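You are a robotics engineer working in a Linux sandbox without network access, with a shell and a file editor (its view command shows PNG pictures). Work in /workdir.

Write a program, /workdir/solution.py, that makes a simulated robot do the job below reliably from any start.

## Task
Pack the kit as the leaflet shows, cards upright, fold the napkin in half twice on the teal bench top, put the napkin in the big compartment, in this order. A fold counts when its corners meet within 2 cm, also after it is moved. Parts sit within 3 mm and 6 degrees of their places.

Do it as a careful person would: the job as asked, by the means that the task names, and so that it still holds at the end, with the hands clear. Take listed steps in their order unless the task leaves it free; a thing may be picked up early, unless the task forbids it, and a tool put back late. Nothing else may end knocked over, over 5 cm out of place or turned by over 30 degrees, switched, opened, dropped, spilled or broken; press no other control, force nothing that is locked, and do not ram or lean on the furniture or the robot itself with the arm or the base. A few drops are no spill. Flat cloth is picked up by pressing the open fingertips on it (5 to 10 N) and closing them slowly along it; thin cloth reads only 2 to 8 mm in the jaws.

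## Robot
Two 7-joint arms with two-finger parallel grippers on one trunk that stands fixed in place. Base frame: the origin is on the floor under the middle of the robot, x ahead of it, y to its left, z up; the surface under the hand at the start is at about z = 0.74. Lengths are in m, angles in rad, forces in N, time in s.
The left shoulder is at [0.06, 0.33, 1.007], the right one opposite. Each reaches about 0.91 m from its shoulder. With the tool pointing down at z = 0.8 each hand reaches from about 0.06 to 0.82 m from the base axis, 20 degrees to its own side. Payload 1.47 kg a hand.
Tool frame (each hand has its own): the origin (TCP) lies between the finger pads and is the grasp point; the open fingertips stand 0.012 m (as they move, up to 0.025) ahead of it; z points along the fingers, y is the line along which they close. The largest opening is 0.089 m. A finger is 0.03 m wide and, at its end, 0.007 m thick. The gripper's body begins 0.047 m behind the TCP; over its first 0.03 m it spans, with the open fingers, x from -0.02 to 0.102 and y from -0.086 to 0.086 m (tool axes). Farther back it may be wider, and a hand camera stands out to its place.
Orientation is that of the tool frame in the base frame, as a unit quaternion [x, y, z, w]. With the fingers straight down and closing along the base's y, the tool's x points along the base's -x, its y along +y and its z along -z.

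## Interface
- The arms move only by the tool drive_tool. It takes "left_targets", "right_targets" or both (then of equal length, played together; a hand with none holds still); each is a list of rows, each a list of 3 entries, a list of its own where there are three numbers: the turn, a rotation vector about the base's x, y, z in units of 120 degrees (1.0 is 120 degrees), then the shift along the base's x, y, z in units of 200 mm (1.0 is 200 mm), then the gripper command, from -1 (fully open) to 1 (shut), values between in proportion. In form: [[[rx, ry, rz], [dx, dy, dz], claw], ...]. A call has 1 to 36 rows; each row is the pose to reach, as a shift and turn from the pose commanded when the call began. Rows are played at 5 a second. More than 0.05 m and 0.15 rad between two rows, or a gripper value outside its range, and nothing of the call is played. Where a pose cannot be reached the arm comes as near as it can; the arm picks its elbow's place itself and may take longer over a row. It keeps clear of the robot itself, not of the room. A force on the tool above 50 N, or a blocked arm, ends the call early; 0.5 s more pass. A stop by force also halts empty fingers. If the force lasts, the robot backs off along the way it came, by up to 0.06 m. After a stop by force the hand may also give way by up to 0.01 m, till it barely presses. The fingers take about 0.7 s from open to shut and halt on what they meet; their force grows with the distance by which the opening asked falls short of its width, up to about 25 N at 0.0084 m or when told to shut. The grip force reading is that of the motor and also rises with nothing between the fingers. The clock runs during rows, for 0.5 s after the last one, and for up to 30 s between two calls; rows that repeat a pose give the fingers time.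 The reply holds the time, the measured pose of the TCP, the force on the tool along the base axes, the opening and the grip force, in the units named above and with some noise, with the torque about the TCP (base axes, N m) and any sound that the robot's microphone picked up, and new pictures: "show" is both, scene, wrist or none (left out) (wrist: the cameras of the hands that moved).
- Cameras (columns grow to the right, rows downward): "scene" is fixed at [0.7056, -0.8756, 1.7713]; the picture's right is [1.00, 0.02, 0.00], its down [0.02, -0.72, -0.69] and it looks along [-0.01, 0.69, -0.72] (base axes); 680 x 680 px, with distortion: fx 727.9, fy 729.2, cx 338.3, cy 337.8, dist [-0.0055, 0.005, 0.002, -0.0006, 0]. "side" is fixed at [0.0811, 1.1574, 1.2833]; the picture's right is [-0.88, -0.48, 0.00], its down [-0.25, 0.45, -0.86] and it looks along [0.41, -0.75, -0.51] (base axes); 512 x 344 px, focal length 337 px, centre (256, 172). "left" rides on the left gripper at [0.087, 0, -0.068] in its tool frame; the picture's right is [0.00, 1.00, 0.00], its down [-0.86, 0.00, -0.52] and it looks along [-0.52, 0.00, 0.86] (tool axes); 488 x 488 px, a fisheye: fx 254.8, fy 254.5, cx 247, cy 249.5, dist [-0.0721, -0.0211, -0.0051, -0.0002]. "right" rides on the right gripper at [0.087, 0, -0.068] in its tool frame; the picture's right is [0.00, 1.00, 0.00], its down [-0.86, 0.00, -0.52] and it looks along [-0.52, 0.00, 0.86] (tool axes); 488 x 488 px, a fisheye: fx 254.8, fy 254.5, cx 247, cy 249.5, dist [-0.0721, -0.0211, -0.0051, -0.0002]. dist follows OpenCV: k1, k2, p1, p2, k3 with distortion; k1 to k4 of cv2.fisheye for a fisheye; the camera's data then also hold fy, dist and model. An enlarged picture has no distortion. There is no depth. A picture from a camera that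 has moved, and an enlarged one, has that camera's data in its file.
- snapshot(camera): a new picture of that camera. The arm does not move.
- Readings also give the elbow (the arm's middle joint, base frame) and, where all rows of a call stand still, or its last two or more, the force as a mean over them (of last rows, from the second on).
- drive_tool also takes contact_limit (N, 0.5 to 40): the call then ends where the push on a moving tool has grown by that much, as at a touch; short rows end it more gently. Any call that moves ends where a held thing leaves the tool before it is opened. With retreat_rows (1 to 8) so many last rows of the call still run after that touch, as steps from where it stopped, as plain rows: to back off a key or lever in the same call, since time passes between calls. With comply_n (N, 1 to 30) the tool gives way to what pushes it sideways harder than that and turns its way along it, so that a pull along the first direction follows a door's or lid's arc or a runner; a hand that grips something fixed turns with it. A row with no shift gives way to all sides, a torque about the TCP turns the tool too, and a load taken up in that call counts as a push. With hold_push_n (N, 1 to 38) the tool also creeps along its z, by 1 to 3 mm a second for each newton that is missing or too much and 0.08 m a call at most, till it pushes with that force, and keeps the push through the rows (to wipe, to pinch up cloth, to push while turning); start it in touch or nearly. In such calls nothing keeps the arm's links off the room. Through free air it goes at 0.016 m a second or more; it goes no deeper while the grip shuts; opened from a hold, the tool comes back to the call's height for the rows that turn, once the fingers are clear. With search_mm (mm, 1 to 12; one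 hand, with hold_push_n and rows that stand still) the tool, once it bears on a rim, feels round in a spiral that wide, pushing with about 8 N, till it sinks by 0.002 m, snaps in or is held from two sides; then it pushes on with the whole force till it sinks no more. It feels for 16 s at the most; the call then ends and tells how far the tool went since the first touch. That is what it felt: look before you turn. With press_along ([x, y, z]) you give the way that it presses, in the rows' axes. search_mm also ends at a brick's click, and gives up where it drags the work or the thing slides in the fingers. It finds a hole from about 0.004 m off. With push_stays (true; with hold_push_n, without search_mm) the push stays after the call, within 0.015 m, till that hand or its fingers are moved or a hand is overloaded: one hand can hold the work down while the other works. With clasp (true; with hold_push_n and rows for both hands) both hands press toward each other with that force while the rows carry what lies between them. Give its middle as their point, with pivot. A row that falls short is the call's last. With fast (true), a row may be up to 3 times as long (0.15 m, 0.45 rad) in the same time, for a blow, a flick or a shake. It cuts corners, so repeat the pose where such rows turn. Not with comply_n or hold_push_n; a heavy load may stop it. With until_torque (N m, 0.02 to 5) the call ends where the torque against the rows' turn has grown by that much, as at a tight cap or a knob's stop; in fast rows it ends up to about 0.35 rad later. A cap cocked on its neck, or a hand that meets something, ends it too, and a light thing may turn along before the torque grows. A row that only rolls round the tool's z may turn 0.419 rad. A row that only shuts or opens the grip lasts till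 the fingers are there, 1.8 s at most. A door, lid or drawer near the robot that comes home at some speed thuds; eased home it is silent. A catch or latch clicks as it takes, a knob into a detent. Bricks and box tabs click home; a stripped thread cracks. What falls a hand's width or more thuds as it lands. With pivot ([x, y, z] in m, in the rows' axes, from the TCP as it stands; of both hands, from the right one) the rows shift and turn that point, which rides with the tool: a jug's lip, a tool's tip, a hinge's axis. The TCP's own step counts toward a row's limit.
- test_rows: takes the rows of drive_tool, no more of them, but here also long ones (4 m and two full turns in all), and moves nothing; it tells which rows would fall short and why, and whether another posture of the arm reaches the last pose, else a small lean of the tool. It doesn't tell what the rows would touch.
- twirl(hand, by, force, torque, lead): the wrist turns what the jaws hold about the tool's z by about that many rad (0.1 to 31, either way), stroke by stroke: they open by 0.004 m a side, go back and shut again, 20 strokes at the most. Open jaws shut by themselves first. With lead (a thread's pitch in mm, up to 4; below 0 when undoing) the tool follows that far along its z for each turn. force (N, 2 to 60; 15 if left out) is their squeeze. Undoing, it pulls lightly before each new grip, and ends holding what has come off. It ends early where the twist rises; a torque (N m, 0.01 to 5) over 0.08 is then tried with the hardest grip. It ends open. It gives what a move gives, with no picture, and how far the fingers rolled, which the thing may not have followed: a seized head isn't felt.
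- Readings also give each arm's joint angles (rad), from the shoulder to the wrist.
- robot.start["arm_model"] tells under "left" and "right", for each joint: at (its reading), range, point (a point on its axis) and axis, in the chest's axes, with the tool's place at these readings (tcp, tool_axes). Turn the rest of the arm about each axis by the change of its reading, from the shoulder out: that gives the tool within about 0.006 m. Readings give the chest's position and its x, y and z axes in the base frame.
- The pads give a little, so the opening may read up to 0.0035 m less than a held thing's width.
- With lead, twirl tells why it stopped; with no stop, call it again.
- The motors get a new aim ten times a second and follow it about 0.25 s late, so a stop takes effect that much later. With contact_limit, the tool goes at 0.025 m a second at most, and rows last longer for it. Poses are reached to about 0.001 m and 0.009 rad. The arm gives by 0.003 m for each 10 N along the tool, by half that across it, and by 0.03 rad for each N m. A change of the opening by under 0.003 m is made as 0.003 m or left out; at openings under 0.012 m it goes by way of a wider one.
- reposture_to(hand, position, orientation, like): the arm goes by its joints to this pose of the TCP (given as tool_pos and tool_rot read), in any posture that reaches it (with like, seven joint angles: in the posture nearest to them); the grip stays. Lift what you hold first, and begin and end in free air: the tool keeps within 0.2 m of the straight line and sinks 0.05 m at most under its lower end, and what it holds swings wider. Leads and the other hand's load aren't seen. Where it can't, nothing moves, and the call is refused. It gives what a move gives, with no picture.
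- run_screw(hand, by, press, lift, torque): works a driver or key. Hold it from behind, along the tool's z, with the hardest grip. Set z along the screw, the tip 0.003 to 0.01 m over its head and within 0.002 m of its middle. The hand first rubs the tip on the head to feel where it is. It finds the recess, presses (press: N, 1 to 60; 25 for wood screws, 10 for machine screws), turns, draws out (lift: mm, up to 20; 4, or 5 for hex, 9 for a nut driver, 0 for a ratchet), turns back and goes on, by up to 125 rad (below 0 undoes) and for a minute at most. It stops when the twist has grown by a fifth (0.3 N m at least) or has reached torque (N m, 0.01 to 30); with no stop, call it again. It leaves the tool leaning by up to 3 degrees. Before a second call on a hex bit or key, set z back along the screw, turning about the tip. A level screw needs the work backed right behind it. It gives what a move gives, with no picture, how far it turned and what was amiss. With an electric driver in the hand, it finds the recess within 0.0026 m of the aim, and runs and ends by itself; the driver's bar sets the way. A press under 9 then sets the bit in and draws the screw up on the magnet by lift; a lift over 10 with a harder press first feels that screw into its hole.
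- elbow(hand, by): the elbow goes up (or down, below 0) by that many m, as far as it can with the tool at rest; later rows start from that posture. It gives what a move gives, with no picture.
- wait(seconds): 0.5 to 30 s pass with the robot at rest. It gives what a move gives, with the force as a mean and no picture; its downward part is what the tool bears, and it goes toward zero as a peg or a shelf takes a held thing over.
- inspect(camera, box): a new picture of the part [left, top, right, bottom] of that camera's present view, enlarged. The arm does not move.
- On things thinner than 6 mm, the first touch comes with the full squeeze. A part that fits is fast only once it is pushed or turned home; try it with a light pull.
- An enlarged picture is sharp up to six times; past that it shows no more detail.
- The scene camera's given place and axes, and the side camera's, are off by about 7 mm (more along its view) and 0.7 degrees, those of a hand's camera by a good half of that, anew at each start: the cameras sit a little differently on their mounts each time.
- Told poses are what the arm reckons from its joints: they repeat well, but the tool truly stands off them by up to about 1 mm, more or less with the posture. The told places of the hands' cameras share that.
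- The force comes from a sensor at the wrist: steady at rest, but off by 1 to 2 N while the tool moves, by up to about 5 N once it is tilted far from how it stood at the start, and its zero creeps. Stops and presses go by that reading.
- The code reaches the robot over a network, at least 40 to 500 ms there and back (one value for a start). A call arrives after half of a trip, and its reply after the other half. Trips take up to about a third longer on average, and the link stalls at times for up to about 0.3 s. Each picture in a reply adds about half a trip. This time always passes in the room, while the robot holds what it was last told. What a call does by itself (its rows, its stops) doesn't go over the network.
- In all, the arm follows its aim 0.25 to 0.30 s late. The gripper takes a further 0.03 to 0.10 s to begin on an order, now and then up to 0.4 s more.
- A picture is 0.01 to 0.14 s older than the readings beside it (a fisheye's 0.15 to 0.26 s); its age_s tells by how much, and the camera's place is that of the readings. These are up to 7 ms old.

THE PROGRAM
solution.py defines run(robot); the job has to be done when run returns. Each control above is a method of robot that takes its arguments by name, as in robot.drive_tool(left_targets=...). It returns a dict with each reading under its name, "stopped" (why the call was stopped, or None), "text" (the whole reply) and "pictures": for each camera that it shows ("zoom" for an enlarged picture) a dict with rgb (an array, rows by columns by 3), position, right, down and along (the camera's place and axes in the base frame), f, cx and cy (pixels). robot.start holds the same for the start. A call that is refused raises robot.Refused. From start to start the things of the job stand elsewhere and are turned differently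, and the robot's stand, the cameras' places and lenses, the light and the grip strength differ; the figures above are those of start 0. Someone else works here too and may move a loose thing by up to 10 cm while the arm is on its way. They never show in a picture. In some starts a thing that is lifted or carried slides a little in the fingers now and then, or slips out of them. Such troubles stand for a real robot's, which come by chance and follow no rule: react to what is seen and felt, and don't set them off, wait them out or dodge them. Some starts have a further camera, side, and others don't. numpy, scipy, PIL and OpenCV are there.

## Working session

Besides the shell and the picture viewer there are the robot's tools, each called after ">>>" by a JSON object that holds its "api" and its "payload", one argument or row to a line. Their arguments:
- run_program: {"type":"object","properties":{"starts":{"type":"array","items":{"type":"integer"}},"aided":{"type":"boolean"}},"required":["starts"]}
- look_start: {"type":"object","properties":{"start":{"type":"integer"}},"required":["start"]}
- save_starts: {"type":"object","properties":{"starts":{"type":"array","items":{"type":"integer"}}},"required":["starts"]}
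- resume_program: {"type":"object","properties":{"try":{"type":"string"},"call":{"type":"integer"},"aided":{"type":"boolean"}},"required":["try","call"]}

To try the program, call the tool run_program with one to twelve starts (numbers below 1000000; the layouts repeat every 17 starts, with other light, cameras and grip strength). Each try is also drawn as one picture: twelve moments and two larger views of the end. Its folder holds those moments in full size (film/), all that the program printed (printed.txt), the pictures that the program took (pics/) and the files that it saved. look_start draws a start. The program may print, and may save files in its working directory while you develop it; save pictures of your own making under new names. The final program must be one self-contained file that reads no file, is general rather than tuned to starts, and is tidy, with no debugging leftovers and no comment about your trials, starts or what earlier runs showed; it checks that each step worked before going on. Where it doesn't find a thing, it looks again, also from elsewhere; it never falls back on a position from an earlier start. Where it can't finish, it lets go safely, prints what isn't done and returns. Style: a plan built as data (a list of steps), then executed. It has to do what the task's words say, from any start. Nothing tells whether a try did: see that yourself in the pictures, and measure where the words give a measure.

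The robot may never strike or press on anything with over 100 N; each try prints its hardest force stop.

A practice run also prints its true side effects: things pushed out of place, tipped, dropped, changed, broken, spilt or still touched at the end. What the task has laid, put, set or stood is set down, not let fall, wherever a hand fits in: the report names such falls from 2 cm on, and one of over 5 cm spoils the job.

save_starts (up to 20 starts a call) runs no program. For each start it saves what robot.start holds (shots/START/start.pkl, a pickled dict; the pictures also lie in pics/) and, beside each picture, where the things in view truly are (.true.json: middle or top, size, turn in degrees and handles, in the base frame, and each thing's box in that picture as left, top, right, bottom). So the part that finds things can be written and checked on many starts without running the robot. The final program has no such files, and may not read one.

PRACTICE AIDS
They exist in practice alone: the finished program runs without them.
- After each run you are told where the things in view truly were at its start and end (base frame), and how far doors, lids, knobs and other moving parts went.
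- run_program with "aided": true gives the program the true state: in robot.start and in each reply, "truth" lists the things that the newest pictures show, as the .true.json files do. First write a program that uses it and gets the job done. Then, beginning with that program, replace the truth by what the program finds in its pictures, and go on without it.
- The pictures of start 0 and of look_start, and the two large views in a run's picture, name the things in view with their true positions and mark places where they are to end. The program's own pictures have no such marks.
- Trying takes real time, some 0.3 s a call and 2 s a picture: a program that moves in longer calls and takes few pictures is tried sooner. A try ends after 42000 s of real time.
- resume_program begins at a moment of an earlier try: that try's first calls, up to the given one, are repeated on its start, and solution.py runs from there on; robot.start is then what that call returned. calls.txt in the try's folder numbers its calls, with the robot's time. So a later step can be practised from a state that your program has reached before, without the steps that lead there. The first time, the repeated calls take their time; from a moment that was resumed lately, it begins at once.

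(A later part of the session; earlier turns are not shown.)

```bash
cd /workdir && cat dev/p4_parts.py
```

```text
# ---------------------------------------------------------------- the parts

class Part:
    """A part of the kit. Its frame starts under its foot, and seat is that frame's place in the box.

    Each of its aspects is a way to rest: its pose over the ground, and the patches (height, colour, size)
    that it then shows from above. The fingers reach down to one of the heights in depths, each with its
    cost. It sinks by socket into its seat, the last of that by drop on its own where the fingers cannot follow.
    """

    def __init__(self, name, seat, socket, depths, patches, drop=0.0):
        self.name, self.seat, self.socket, self.depths, self.drop = name, seat, socket, depths, drop
        self.aspects = [(Pose(self.rest * UP), patches)]
        self.pose, self.packed = None, False

    def grips(self):
        """The ways to hold it as it stands: (the tool's pose in its frame, the width held, how awkward that is)."""
        for depth, shallow in self.depths.items():
            for yaw, width, awkward in self.holds(depth):
                for tilt in rad(np.arange(0, 56, 5)):
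                    corner = tool(0 * UP, 0, tilt)([-0.015, 0, 0.023])
                    pose = upright(depth * UP, yaw) @ tool([-max(corner[0], 0), 0, -corner[2]], 0, tilt)
                    yield pose, width, awkward + shallow + ((tilt - rad(22)) / rad(20)) ** 2


class Round(Part):
    """A container, given in mm by its profile (r, z), its label's edges and its stripes (from, to, colour)."""

    rest, turns, sole = 0.0, rad(np.arange(0, 360, 10)), np.zeros((1, 3))

    def __init__(self, name, hole, profile, bands, stripes, depths, patches, drop=0.0):
        super().__init__(name, Pose([*HOLES[hole][:2], FLOOR]), TRAY - FLOOR, depths, patches, drop)
        self.r, self.z = np.array(profile, float).T * MM
        self.bands, self.height, self.girth = np.array(bands) * MM, self.z[-1], 2 * self.r.max()
        levels = np.union1d(self.z, np.arange(0.01, self.height, 0.01))
        self.cloud = np.vstack([ring(z * UP, self.radius(z), count=16)[:, :3] for z in levels])
        self.fallen = Pose([0, -self.height / 2, self.girth / 2], turn([-np.pi / 2, 0, 0]))
        self.aspects.append((self.fallen, [self.stripe(low * MM, high * MM, colour) for low, high, colour in stripes]))

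    def radius(self, z):
        return np.interp(z, self.z, self.r, -1, -1)

    def stripe(self, low, high, colour):
        return 0.024, colour, [2 * self.radius((low + high) / 2), high - low], (low + high - self.height) / 2

    def holds(self, depth):
        return [(0.0, 2 * self.radius(np.linspace(depth, self.height, 40)).max(), 0)]

    def low_grips(self, anywhere):
        """The ways to hold it as it lies: by its belly at any slant that clears the palm, or at or by its ends."""
        belly = self.z[self.r == self.r.max()].max()
        depths = [(max(belly - 0.028, 0.007), 0)] + [(0.0, 3), (belly - 0.014, 3)] * anywhere
        for beyond, shallow in ((0.011, 0), (0.005, 3)):
            for yaw in [0, np.pi] * anywhere:
                pose = Pose([beyond - 0.022, 0, self.height / 2], np.roll(np.eye(3), 1, 0))
                yield pose @ upright(0 * UP, yaw), self.height, 4 + shallow
            for tilt in rad(np.outer([-1, 1], np.arange(30, 141, 5)).ravel()):
                pad = tool(0 * UP, 0, tilt)(corners([-0.015, 0, -0.01], [0.015, 0, 0.022]))
                x = np.sign(tilt) * (beyond - (np.sign(tilt) * pad[:, 0]).max())
                for depth, aside in depths:
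                    pose = tool([x, 0, depth - pad[:, 2].min()], 0, tilt)
                    if pose.inv()(self.cloud)[:, 2].min() > -0.042:
                        yield pose, self.girth, shallow + aside

    def outline(self, eye, sunk=0.0):
        """The rings and flank lines that stand out from this place."""
        levels = np.concatenate([self.z, self.bands])
        slopes = np.diff(self.r) / np.diff(self.z)
        below, above = (np.array([1e3, *slopes, -1e3])[np.searchsorted(self.z, levels + step)]
                        for step in (-1e-6, 1e-6))
        rows = []
        for k, z in enumerate(levels):
            circle = ring(z * UP, self.radius(z), count=40)
            sight = eye.p - circle[:, :3]
            low, high = ((sight * circle[:, 6:9]).sum(1) > slope * sight[:, 2] for slope in (below[k], above[k]))
            rows.append(circle[low | high if k >= len(self.z) else (low != high) & (below[k] > above[k])])
        for k, slope in enumerate(slopes):
            share = (self.r[k] + slope * (eye.p[2] - self.z[k])) / (norm(eye.p[:2]) + 1e-9)
            for side in (-1, 1) if abs(share) < 0.9 else ():
                out = heading(bearing(eye.p) + side * np.arccos(share))
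                rows.append(edge(*[self.r[j] * out + self.z[j] * UP for j in (k, k + 1)], out, step=0.0025))
        rows = np.vstack(rows)
        rays = rows[:, None, :3] + unit(eye.p - rows[:, None, :3]) * np.arange(0.002, 0.11, 0.003)[:, None]
        return rows[(norm(rays[..., :2], axis=-1) > self.radius(rays[..., 2]) - 0.0003).all(1) & (rows[:, 2] >= sunk)]


class Flat(Part):
    """A card or board that stands in a rack, with its x along its length."""

    rest, turns = 0.004, (0.0, np.pi)

    def __init__(self, name, place, size, mouth, depths, patches):
        super().__init__(name, upright(place, np.pi / 2), mouth - place[2], depths, patches)
        self.length, self.thickness, self.height = np.array(size) * MM
        self.sole = np.array([[-0.5, 0, 0], [0.5, 0, 0]]) * self.length
        self.cloud = np.array([[x, y * self.thickness / 2, z] for y in (-1, 1)
                               for x in np.linspace(-0.5, 0.5, size[0] // 6) * self.length
                               for z in np.linspace(0, self.height, 5)])
        self.rack = self.cloud[::5] * [1 + 0.014 / self.length, 0.032 / self.thickness, 0] + (RACK - self.rest) * UP

    def holds(self, _):
        by_faces = [(yaw, self.thickness, 0) for yaw in (0, np.pi)]
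        return by_faces + [(yaw, self.length, 1) for yaw in (-np.pi / 2, np.pi / 2) if self.length < 0.07]

    def outline(self, eye, sunk=0.0):
        """The edges between the faces that are seen from this place and those that are not."""
        half = np.array([self.length, self.thickness, self.height - sunk]) / 2
        middle, rows = (sunk + half[2]) * UP, []
        for axes in (np.roll(np.eye(3), k, 0) for k in range(3)):
            for one, other in (axes[1:] * [[a], [b]] for a in (-1, 1) for b in (-1, 1)):
                centre = middle + half * (one + other)
                if ((eye.p - centre) @ one > 0) != ((eye.p - centre) @ other > 0):
                    reach = half * axes[0] - 0.0005 * axes[0]
                    rows.append(edge(centre - reach, centre + reach, unit(one + other),
                                     step=np.clip(norm(reach) / 15, 0.0003, 0.004)))
        return np.vstack(rows)


def kit():
    """The parts in the leaflet's order."""
    def jar(name, hole, cap, spice):
        return Round(name, hole, [(15, 0), (15, 48), (13, 53), (14.4, 54.5), (14.4, 65), (13.6, 66)], [29, 39.6],
                     [(0, 28, spice), (29, 39, LABEL), (40, 66, spice)], {0.033: 0, 0.042: 1}, [(0.065, cap, [0.029])])

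    return [
        Flat('divider', (GUIDE_LINE, 0, FLOOR), (218, 6, 46), RIM, {0.02: 0},
             [(height, FOREST, [0.218, 0.008]) for height in (0.03, 0.046)]),
        Round('garlic bulb', 0, [(15, 0), (18, 5.5), (19.3, 9), (19.5, 19.5), (17, 27.5), (10, 36), (4, 42), (3, 52)],
              [], [(2, 36, IVORY)], {0.011: 0, 0.016: 4}, [(0.022, IVORY, [0.037])], drop=0.0105),
        Round('salt pot', 1, [(20, 0), (20, 56.5), (19, 58)], [25, 41.8, 50],
              [(0, 25, BLUE), (25, 58, LABEL)], {0.026: 0, 0.034: 1}, [(0.057, WHITE, [0.04])]),
        Round('vinegar bottle', 2, [(18, 0), (18, 66), (14, 77), (8.2, 85), (7.7, 96), (9, 97), (9, 107)], [29, 55],
              [(0, 29, AMBER), (29, 55, LABEL), (55, 90, AMBER)], {0.088: 0},
              [(0.105, GOLD, [0.018]), (0.072, AMBER, [0.034])]),
        Round('tamper', 3, [(16.5, 0), (16.5, 31.5), (9, 42), (8.4, 69), (11, 83), (6, 90)], [],
              [(0, 35, WOOD), (40, 90, WOOD)], {0.062: 0}, [(0.084, WOOD, [0.021]), (0.025, WOOD, [0.033])]),
        jar('dill jar', 4, GREEN, DILL),
        jar('mustard jar', 5, YELLOW, MUSTARD),
        jar('chilli jar', 6, RED, CHILLI),
        jar('peppercorn jar', 7, BLACK, PEPPER),
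        Flat('gift card', (SLOT_LINE, SLOTS[0][0], 0.004), (90, 3, 58), RACK, {0.035: 0},
             [(height, PAPER, [0.09, 0.006]) for height in (0.03, 0.055)]),
        Flat('price ticket', (SLOT_LINE, SLOTS[1][0], 0.004), (48, 4, 50), RACK, {0.0345: 0},
             [(0.015, WALNUT, [0.06, 0.032]), (0.048, BLACK, [0.048, 0.006])])]


def locate(part, views, pose, reaches, others=(), sunk=None, lean=0.0):
    """Lays the outline of a part that stands or lies onto the pictures; gives its pose and the share that was met."""
    sunk = sunk or (RACK - part.rest if part.rest else 0.0)
    terms = []
    for view in views:
        nearer = [other.pose(other.cloud) for other in others
                  if norm(other.pose.p - view.eye.p) < norm(pose.p - view.eye.p)]
        terms.append((view, cover(view, nearer, gripper_mask(view)), lambda eye: part.outline(eye, sunk),
                      lambda x, view=view: pose.nudged(x).inv() @ view.eye))
    spread = [0.01, 0.01, 0, lean, 0, 0.1 * bool(part.rest)] if pose.stands else [0.01, 0.0005, 0.01, 0.02, 0.1, 0]
    x, met, count = fit(terms, np.array(spread) + 1e-6, reaches)
    return pose.nudged(x), met * (count > 12)


def locate_near(part, views, pose, reaches, others=(), lean=0.0):
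    """The same, tried again from starts that are turned and shifted, and end for end if it lies."""
    results = []
    for start in [pose] if pose.stands else [pose, pose.nudged([0, 0, part.height, 0, np.pi, 0])]:
        best = locate(part, views, start, reaches, others, lean=lean)
        for axis, step in ([(5, 0.1)] * bool(part.rest) + [(1, 0.004)] if pose.stands else [(2, 0.003)]) + [(0, 0.005)]:
            middle = best[0]
            for k in (-1, 1, -2, 2, -3, 3):
                if best[1] < (0.8 if pose.stands and not part.rest else 0.98):
                    found = locate(part, views, middle.nudged(k * step * np.eye(6)[axis]), reaches, others, lean=lean)
                    best = found if found[1] > best[1] + 0.02 else best
        results.append(best)
    return max(results, key=lambda found: found[1])


def spot_parts(parts, views, room, fallen):
    """Finds the parts by colour, then by outline, also as fallen ones if asked. Gives those not found."""
    def nearest(pose):
        return sorted(views, key=lambda view: norm(view.eye.p - pose.p))[:4]

    chart = Chart(views, (0.2, room.box.p[1] - 0.56), (1.02, room.box.p[1] + 0.15))
    ground, guesses = room.ground(chart.grid), []
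    for part in parts:
        for rest, patches in part.aspects[:1 + fallen]:
            for spot, colour in chart.guesses(patches, 3, ground < BENCH + 0.01):
                if colour > 0.1:
                    pose, met = locate(part, nearest(spot), spot.at_height(room.ground(spot.p)) @ rest,
                                       (0.005, 0.003, 0.002))
                    guesses.append((colour + met, met, part, pose))
    missing, taken = list(parts), []
    for _, met, part, pose in sorted(guesses, key=lambda guess: -guess[0]):
        middle = pose(part.height / 2 * UP)[:2]
        if part in missing and met > 0.35 and all(norm(middle - other) > 0.025 for other in taken):
            part.pose = locate_near(part, nearest(pose), pose, (0.004, 0.003, 0.002))[0]
            missing.remove(part)
            taken.append(middle)
    spot_parts.guesses = guesses  # dev
    return missing
```

```bash
cd /workdir && wc -l dev/p*_*.py && cat dev/p4_parts.py
```

```text
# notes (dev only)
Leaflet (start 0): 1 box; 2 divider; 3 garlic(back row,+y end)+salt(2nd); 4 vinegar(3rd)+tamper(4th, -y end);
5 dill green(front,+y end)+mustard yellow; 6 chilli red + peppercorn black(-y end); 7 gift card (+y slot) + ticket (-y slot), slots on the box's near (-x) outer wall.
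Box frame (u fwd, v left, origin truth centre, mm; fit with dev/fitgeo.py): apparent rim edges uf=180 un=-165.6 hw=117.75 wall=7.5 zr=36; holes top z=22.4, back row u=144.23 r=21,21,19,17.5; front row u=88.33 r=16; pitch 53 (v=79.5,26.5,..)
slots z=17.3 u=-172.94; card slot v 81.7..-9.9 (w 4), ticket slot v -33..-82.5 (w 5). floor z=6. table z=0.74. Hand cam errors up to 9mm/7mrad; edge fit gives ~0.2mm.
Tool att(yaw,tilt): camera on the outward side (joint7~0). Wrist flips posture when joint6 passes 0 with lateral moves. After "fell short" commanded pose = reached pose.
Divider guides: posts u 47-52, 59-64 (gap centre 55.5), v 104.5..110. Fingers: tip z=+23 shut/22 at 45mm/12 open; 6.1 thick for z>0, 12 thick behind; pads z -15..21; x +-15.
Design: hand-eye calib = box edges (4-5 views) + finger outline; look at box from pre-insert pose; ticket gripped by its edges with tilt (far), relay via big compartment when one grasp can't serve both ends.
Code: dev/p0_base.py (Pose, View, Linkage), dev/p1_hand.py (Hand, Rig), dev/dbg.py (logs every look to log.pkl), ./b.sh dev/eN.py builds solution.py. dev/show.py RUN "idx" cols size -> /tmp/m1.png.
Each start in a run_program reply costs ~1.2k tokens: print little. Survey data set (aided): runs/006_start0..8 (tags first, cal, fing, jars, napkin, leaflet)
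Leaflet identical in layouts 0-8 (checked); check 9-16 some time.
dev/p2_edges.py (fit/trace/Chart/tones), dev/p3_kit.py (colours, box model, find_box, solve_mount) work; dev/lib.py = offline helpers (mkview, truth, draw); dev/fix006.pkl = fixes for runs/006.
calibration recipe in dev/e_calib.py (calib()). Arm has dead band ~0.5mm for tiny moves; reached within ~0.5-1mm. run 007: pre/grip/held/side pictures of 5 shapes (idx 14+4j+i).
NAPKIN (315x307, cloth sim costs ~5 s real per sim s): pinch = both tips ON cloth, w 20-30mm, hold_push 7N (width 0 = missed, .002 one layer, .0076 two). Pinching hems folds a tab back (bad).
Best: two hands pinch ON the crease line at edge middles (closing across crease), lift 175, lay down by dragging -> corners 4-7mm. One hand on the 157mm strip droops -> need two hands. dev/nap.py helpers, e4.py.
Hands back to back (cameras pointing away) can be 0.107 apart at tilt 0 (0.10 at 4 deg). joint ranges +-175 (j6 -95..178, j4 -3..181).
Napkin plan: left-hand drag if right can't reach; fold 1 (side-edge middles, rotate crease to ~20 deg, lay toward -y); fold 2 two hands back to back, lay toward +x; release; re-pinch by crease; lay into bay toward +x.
dev/p7_napkin.py (Cloth, find_cloth) good; dev/p8_fold.py (drag + fold 1 work, run 015). Build: ./b.sh dev/cal.py dev/e6.py. Pinch must close ALONG a free edge. Fold 2 pinch (w40, 7.5N) took only the top layer (width .0026).
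  230 dev/p0_base.py
  207 dev/p1_hand.py
  192 dev/p2_edges.py
  117 dev/p3_kit.py
  200 dev/p4_parts.py
  100 dev/p5_plan.py
  376 dev/p6_pack.py
  121 dev/p7_napkin.py
  331 dev/p8_fold.py
   46 dev/p9_job.py
    2 dev/pack_only.py
   20 dev/plan_t.py
 1942 total


# ---------------------------------------------------------------- the parts

class Part:
    """A part of the kit. Its frame starts under its foot, and seat is that frame's place in the box.

    Each of its aspects is a way to rest: its pose over the ground, and the patches (height, colour, size)
    that it then shows from above. The fingers reach down to one of the heights in depths, each with its
    cost. It sinks by socket into its seat, the last of that by drop on its own where the fingers cannot follow.
    """

    def __init__(self, name, seat, socket, depths, patches, drop=0.0):
        self.name, self.seat, self.socket, self.depths, self.drop = name, seat, socket, depths, drop
        self.aspects = [(Pose(self.rest * UP), patches)]
        self.pose, self.packed = None, False

    def grips(self):
        """The ways to hold it as it stands: (the tool's pose in its frame, the width held, how awkward that is)."""
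        for depth, shallow in self.depths.items():
            for yaw, width, awkward in self.holds(depth):
                for tilt in rad(np.arange(0, 56, 5)):
                    corner = tool(0 * UP, 0, tilt)([-0.015, 0, 0.023])
                    pose = upright(depth * UP, yaw) @ tool([-max(corner[0], 0), 0, -corner[2]], 0, tilt)
                    yield pose, width, awkward + shallow + ((tilt - rad(22)) / rad(20)) ** 2


class Round(Part):
    """A container, given in mm by its profile (r, z), its label's edges and its stripes (from, to, colour)."""

    rest, turns, sole = 0.0, rad(np.arange(0, 360, 10)), np.zeros((1, 3))

    def __init__(self, name, hole, profile, bands, stripes, depths, patches, drop=0.0):
        super().__init__(name, Pose([*HOLES[hole][:2], FLOOR]), TRAY - FLOOR, depths, patches, drop)
        self.r, self.z = np.array(profile, float).T * MM
        self.bands, self.height, self.girth = np.array(bands) * MM, self.z[-1], 2 * self.r.max()
        levels = np.union1d(self.z, np.arange(0.01, self.height, 0.01))
        self.cloud = np.vstack([ring(z * UP, self.radius(z), count=16)[:, :3] for z in levels])
        self.fallen = Pose([0, -self.height / 2, self.girth / 2], turn([-np.pi / 2, 0, 0]))
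        self.aspects.append((self.fallen, [self.stripe(low * MM, high * MM, colour) for low, high, colour in stripes]))

    def radius(self, z):
        return np.interp(z, self.z, self.r, -1, -1)

    def stripe(self, low, high, colour):
        return 0.024, colour, [2 * self.radius((low + high) / 2), high - low], (low + high - self.height) / 2

    def holds(self, depth):
        return [(0.0, 2 * self.radius(np.linspace(depth, self.height, 40)).max(), 0)]

    def low_grips(self, anywhere):
        """The ways to hold it as it lies: by its belly at any slant that clears the palm, or at or by its ends."""
        belly = self.z[self.r == self.r.max()].max()
        depths = [(max(belly - 0.028, 0.007), 0)] + [(0.0, 3), (belly - 0.014, 3)] * anywhere
        for beyond, shallow in ((0.011, 0), (0.005, 3)):
            for yaw in [0, np.pi] * anywhere:
                pose = Pose([beyond - 0.022, 0, self.height / 2], np.roll(np.eye(3), 1, 0))
                yield pose @ upright(0 * UP, yaw), self.height, 4 + shallow
            for tilt in rad(np.outer([-1, 1], np.arange(30, 141, 5)).ravel()):
                pad = tool(0 * UP, 0, tilt)(corners([-0.015, 0, -0.01], [0.015, 0, 0.022]))
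                x = np.sign(tilt) * (beyond - (np.sign(tilt) * pad[:, 0]).max())
                for depth, aside in depths:
                    pose = tool([x, 0, depth - pad[:, 2].min()], 0, tilt)
                    if pose.inv()(self.cloud)[:, 2].min() > -0.042:
                        yield pose, self.girth, shallow + aside

    def outline(self, eye, sunk=0.0):
        """The rings and flank lines that stand out from this place."""
        levels = np.concatenate([self.z, self.bands])
        slopes = np.diff(self.r) / np.diff(self.z)
        below, above = (np.array([1e3, *slopes, -1e3])[np.searchsorted(self.z, levels + step)]
                        for step in (-1e-6, 1e-6))
        rows = []
        for k, z in enumerate(levels):
            circle = ring(z * UP, self.radius(z), count=40)
            sight = eye.p - circle[:, :3]
            low, high = ((sight * circle[:, 6:9]).sum(1) > slope * sight[:, 2] for slope in (below[k], above[k]))
            rows.append(circle[low | high if k >= len(self.z) else (low != high) & (below[k] > above[k])])
        for k, slope in enumerate(slopes):
            share = (self.r[k] + slope * (eye.p[2] - self.z[k])) / (norm(eye.p[:2]) + 1e-9)
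            for side in (-1, 1) if abs(share) < 0.9 else ():
                out = heading(bearing(eye.p) + side * np.arccos(share))
                rows.append(edge(*[self.r[j] * out + self.z[j] * UP for j in (k, k + 1)], out, step=0.0025))
        rows = np.vstack(rows)
        rays = rows[:, None, :3] + unit(eye.p - rows[:, None, :3]) * np.arange(0.002, 0.11, 0.003)[:, None]
        return rows[(norm(rays[..., :2], axis=-1) > self.radius(rays[..., 2]) - 0.0003).all(1) & (rows[:, 2] >= sunk)]


class Flat(Part):
    """A card or board that stands in a rack, with its x along its length."""

    rest, turns = 0.004, (0.0, np.pi)

    def __init__(self, name, place, size, mouth, depths, patches):
        super().__init__(name, upright(place, np.pi / 2), mouth - place[2], depths, patches)
        self.length, self.thickness, self.height = np.array(size) * MM
        self.sole = np.array([[-0.5, 0, 0], [0.5, 0, 0]]) * self.length
        self.cloud = np.array([[x, y * self.thickness / 2, z] for y in (-1, 1)
                               for x in np.linspace(-0.5, 0.5, size[0] // 6) * self.length
                               for z in np.linspace(0, self.height, 5)])
        self.rack = self.cloud[::5] * [1 + 0.014 / self.length, 0.032 / self.thickness, 0] + (RACK - self.rest) * UP

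    def holds(self, _):
        by_faces = [(yaw, self.thickness, 0) for yaw in (0, np.pi)]
        return by_faces + [(yaw, self.length, 1) for yaw in (-np.pi / 2, np.pi / 2) if self.length < 0.07]

    def outline(self, eye, sunk=0.0):
        """The edges between the faces that are seen from this place and those that are not."""
        half = np.array([self.length, self.thickness, self.height - sunk]) / 2
        middle, rows = (sunk + half[2]) * UP, []
        for axes in (np.roll(np.eye(3), k, 0) for k in range(3)):
            for one, other in (axes[1:] * [[a], [b]] for a in (-1, 1) for b in (-1, 1)):
                centre = middle + half * (one + other)
                if ((eye.p - centre) @ one > 0) != ((eye.p - centre) @ other > 0):
                    reach = half * axes[0] - 0.0005 * axes[0]
                    rows.append(edge(centre - reach, centre + reach, unit(one + other),
                                     step=np.clip(norm(reach) / 15, 0.0003, 0.004)))
        return np.vstack(rows)


def kit():
    """The parts in the leaflet's order."""
    def jar(name, hole, cap, spice):
        return Round(name, hole, [(15, 0), (15, 48), (13, 53), (14.4, 54.5), (14.4, 65), (13.6, 66)], [29, 39.6],
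                     [(0, 28, spice), (29, 39, LABEL), (40, 66, spice)], {0.033: 0, 0.042: 1}, [(0.065, cap, [0.029])])

    return [
        Flat('divider', (GUIDE_LINE, 0, FLOOR), (218, 6, 46), RIM, {0.02: 0},
             [(height, FOREST, [0.218, 0.008]) for height in (0.03, 0.046)]),
        Round('garlic bulb', 0, [(15, 0), (18, 5.5), (19.3, 9), (19.5, 19.5), (17, 27.5), (10, 36), (4, 42), (3, 52)],
              [], [(2, 36, IVORY)], {0.011: 0, 0.016: 4}, [(0.022, IVORY, [0.037])], drop=0.0105),
        Round('salt pot', 1, [(20, 0), (20, 56.5), (19, 58)], [25, 41.8, 50],
              [(0, 25, BLUE), (25, 58, LABEL)], {0.026: 0, 0.034: 1}, [(0.057, WHITE, [0.04])]),
        Round('vinegar bottle', 2, [(18, 0), (18, 66), (14, 77), (8.2, 85), (7.7, 96), (9, 97), (9, 107)], [29, 55],
              [(0, 29, AMBER), (29, 55, LABEL), (55, 90, AMBER)], {0.088: 0},
              [(0.105, GOLD, [0.018]), (0.072, AMBER, [0.034])]),
        Round('tamper', 3, [(16.5, 0), (16.5, 31.5), (9, 42), (8.4, 69), (11, 83), (6, 90)], [],
              [(0, 35, WOOD), (40, 90, WOOD)], {0.062: 0}, [(0.084, WOOD, [0.021]), (0.025, WOOD, [0.033])]),
        jar('dill jar', 4, GREEN, DILL),
        jar('mustard jar', 5, YELLOW, MUSTARD),
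        jar('chilli jar', 6, RED, CHILLI),
        jar('peppercorn jar', 7, BLACK, PEPPER),
        Flat('gift card', (SLOT_LINE, SLOTS[0][0], 0.004), (90, 3, 58), RACK, {0.035: 0},
             [(height, PAPER, [0.09, 0.006]) for height in (0.03, 0.055)]),
        Flat('price ticket', (SLOT_LINE, SLOTS[1][0], 0.004), (48, 4, 50), RACK, {0.0345: 0},
             [(0.015, WALNUT, [0.06, 0.032]), (0.048, BLACK, [0.048, 0.006])])]


def locate(part, views, pose, reaches, others=(), sunk=None, lean=0.0):
    """Lays the outline of a part that stands or lies onto the pictures; gives its pose and the share that was met."""
    sunk = sunk or (RACK - part.rest if part.rest else 0.0)
    terms = []
    for view in views:
        nearer = [other.pose(other.cloud) for other in others
                  if norm(other.pose.p - view.eye.p) < norm(pose.p - view.eye.p)]
        terms.append((view, cover(view, nearer, gripper_mask(view)), lambda eye: part.outline(eye, sunk),
                      lambda x, view=view: pose.nudged(x).inv() @ view.eye))
    spread = [0.01, 0.01, 0, lean, 0, 0.1 * bool(part.rest)] if pose.stands else [0.01, 0.0005, 0.01, 0.02, 0.1, 0]
    x, met, count = fit(terms, np.array(spread) + 1e-6, reaches)
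    return pose.nudged(x), met * (count > 12)


def locate_near(part, views, pose, reaches, others=(), lean=0.0):
    """The same, tried again from starts that are turned and shifted, and end for end if it lies."""
    results = []
    for start in [pose] if pose.stands else [pose, pose.nudged([0, 0, part.height, 0, np.pi, 0])]:
        best = locate(part, views, start, reaches, others, lean=lean)
        for axis, step in ([(5, 0.1)] * bool(part.rest) + [(1, 0.004)] if pose.stands else [(2, 0.003)]) + [(0, 0.005)]:
            middle = best[0]
            for k in (-1, 1, -2, 2, -3, 3):
                if best[1] < (0.8 if pose.stands and not part.rest else 0.98):
                    found = locate(part, views, middle.nudged(k * step * np.eye(6)[axis]), reaches, others, lean=lean)
                    best = found if found[1] > best[1] + 0.02 else best
        results.append(best)
    return max(results, key=lambda found: found[1])


def spot_parts(parts, views, room, fallen):
    """Finds the parts by colour, then by outline, also as fallen ones if asked. Gives those not found."""
    def nearest(pose):
        return sorted(views, key=lambda view: norm(view.eye.p - pose.p))[:4]

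    chart = Chart(views, (0.2, room.box.p[1] - 0.56), (1.02, room.box.p[1] + 0.15))
    ground, guesses = room.ground(chart.grid), []
    for part in parts:
        for rest, patches in part.aspects[:1 + fallen]:
            for spot, colour in chart.guesses(patches, 3, ground < BENCH + 0.01):
                if colour > 0.1:
                    pose, met = locate(part, nearest(spot), spot.at_height(room.ground(spot.p)) @ rest,
                                       (0.005, 0.003, 0.002))
                    guesses.append((colour + met, met, part, pose))
    missing, taken = list(parts), []
    for _, met, part, pose in sorted(guesses, key=lambda guess: -guess[0]):
        middle = pose(part.height / 2 * UP)[:2]
        if part in missing and met > 0.35 and all(norm(middle - other) > 0.025 for other in taken):
            part.pose = locate_near(part, nearest(pose), pose, (0.004, 0.003, 0.002))[0]
            missing.remove(part)
            taken.append(middle)
    spot_parts.guesses = guesses  # dev
    return missing
```

```bash
cd /workdir && cat dev/p5_plan.py dev/p9_job.py
```

```text
# ---------------------------------------------------------------- choosing a grasp

def box_cloud():
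    """Points on the box's walls and guide posts."""
    lines = []
    for x0, x1, y, z in ((-0.166, 0.18, 0.118, RIM), (-0.1578, 0.1722, 0.11, RIM), (-0.1578, 0.1722, 0.11, 0.028)):
        loop = np.array([[x0, -y, z], [x1, -y, z], [x1, y, z], [x0, y, z]])
        lines += [edge(a, b, UP)[:, :3] for a, b in zip(loop, np.roll(loop, 1, 0))]
    return np.vstack(lines + [corners([0.047, -0.1045, RIM], [0.064, 0.1045, RIM])])


BOX_CLOUD = box_cloud()
# Halves of the gripper's tapering body, of the block on its back and of its camera, each from corner to corner.
HAND_LUMPS = MM * np.array([[[-23, 0, -77], [23, 50, -47]], [[-31, 0, -110], [31, 56, -77]],
                            [[-40, 0, -300], [40, 60, -110]], [[-56, 0, -132], [0, 16, -85]],
                            [[0, 0, -125], [108, 18, -50]]])


class Room:
    """What a hand has to keep clear of: the bench, the box and points on the things about."""

    def __init__(self, box, points):
        self.box, self.points = box, points

    def near(self, pose):
        return Room(self.box, self.points[norm(self.points - pose.p, axis=1) < 0.33])

    def ground(self, points):
        """The height of the bench, the box's floor or its tray under each point."""
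        x, y, _ = np.moveaxis(self.box.inv()(points), -1, 0)
        return BENCH + ((abs(x - 0.007) < 0.17) & (abs(y) < 0.115)) * np.where(x > GUIDE_LINE + 0.003, TRAY, FLOOR)

    def gaps(self, pose, width, opening):
        """How far a hand is from the things and from the ground, while its fingers move between two widths."""
        inner, outer, tip = width / 2, opening / 2, max(fingertip(width), fingertip(opening))
        low, high = np.array([[[-0.015, inner, tip - 0.04], [0.015, outer + 0.007, tip]],
                              [[-0.009, inner, tip - 0.05], [0.009, outer + 0.015, tip - 0.01]],
                              [[-0.018, inner, -0.06], [0.018, outer + 0.04, tip - 0.037]],
                              [[-0.007, 0, -0.095], [0.007, outer + 0.045, -0.06]], *HAND_LUMPS]).transpose(1, 0, 2)
        local = pose.inv()(self.points)[:, None]
        local[..., 1] = abs(local[..., 1])
        hull = pose(np.where(corners([0, 0, 0], [1, 1, 1])[:, None],
                             high, low * [1, 0, 1] - high * [0, 1, 0]).reshape(-1, 3))
        return (norm(np.maximum(0, np.maximum(low - local, local - high)), axis=-1).min(initial=1.0),
                (hull[:, 2] - self.ground(hull)).min())


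class Stance:
    """One way for a hand to stand at a part, with its cost."""

    def __init__(self, hand, pose, grip, width, play, room):
        self.hand, self.pose, self.tool, self.width, self.room = hand, pose, pose @ grip, width, room
        self.opening = max(width + 2 * play, 0.013)
        self.cost = np.inf
        swing, spare = hand.arm.swing(self.tool), hand.arm.spare(self.tool)
        if abs(swing) < rad(115) and spare > 0.005 and self.tool.R[2, 2] < -0.25 and self.opening < OPEN:
            gap, above = room.gaps(self.tool, width, self.opening)
            play = min(play, 0.004)
            if gap > 0.4 * play and above > 0:
                self.cost = ((swing / rad(50)) ** 2 + 10 * self.tool.R[2, 1] ** 2
                             + 8 * max(0, 1 - gap / (2 * play)) ** 2 + 4 * max(0, 1 - spare / 0.03) ** 2)

    @cached_property
    def strain(self):
        """The further cost of a posture with the wrist nearly straight, twisted, or folded close to the trunk."""
        joints = self.hand.arm.posture(self.tool)
        if joints is None or self.tool([0, 0, -0.25])[0] < 0.2:
            return np.inf
        wrist = self.hand.arm.forward(joints)[1][5]
        if norm(self.room.points - wrist, axis=1).min(initial=wrist[2] - BENCH) < 0.065:
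            return np.inf
        return 30 * max(0, 0.3 - joints[5]) + 20 * max(0, abs(joints[4]) - 1.3) + 8 * max(0, joints[3] - 2.3)


def stances(hand, part, pose, grip, width, play, room):
    """The cheapest stances that hold the part at this pose with this grip, turned in any way that its shape allows."""
    every = [Stance(hand, pose @ upright(0 * UP, yaw), grip, width, play, room) for yaw in part.turns]
    return sorted((stance for stance in every if stance.cost < np.inf), key=lambda stance: stance.cost)[:8]


def choose(hands, part, goal, room, skew):
    """The best pair of stances, with one grip, to take the part where it is and to set it at the goal; and their cost.

    A lying part may be taken askew, from a wider opening: the closing fingers turn it about its middle.
    """
    middle = part.pose(part.height / 2 * UP)
    start = upright(middle, skew) @ (part.pose + -middle)
    options, here, there = [], room.near(start), room.near(goal)
    for hand in hands:
        for grip, width, awkward in part.grips() if start.stands else part.low_grips(not skew):
            takes = stances(hand, part, start, grip, width, 0.004 + 0.03 * abs(skew), here)
            sets = stances(hand, part, goal, grip, width, 0.0018, there) if takes else []
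            options += [(awkward + take.cost + put.cost + (hand.side > 0), take, put) for take in takes for put in sets]
    best = None, None, np.inf
    for cost, take, put in sorted(options, key=lambda option: option[0]):
        if cost < best[2] and cost + take.strain < best[2] and cost + take.strain + put.strain < best[2]:
            best = take, put, cost + take.strain + put.strain
    return best


# ---------------------------------------------------------------- the job

def make_plan(rig, packer, folder):
    """The steps of the job: (what it is, action, its arguments)."""
    return [
        ('raise the arms', rig.wake, ()),
        *[(f'calibrate the {name} camera', packer.calibrate, (name,)) for name in HANDS],
        ('find the parts', packer.survey, ()),
        *[(f'pack the {name}', packer.pack, (name,)) for name in packer.parts],
        ('find the napkin', folder.find, ()),
        ('fold the napkin once', folder.fold_first, ()),
        ('fold the napkin again', folder.fold_second, ()),
        ('tighten the second fold', folder.tighten, (0.009,)),
        ('find the box again', packer.seek_box, (rig.left,)),
        ('put the napkin in the big compartment', folder.stow, ()),
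        ('smooth it there', folder.smooth, ()),
        ('tighten its fold there', folder.tighten, (0.011,)),
        ('see that it lies folded in the compartment', folder.confirm_stowed, ()),
        ('take the hands away', rig.withdraw, ()),
    ]


def carry_out(action, arguments):
    """Does one step, and begins it anew if what it needs has been moved."""
    for _ in range(3):
        try:
            return action(*arguments)
        except Moved:
            continue
    return action(*arguments)


def run(robot):
    rig = Rig(robot)
    packer = Packer(rig)
    plan = make_plan(rig, packer, Folder(rig, packer))
    for number, (_, action, arguments) in enumerate(plan):
        try:
            carry_out(action, arguments)
        except (Trouble, robot.Refused) as trouble:
            print(f'Stopped: {trouble}. Not done: ' + '; '.join(name for name, _, _ in plan[number:-1]) + '.')
            rig.withdraw()
            return
    print('The kit is packed, and the napkin lies folded in the big compartment.')
```

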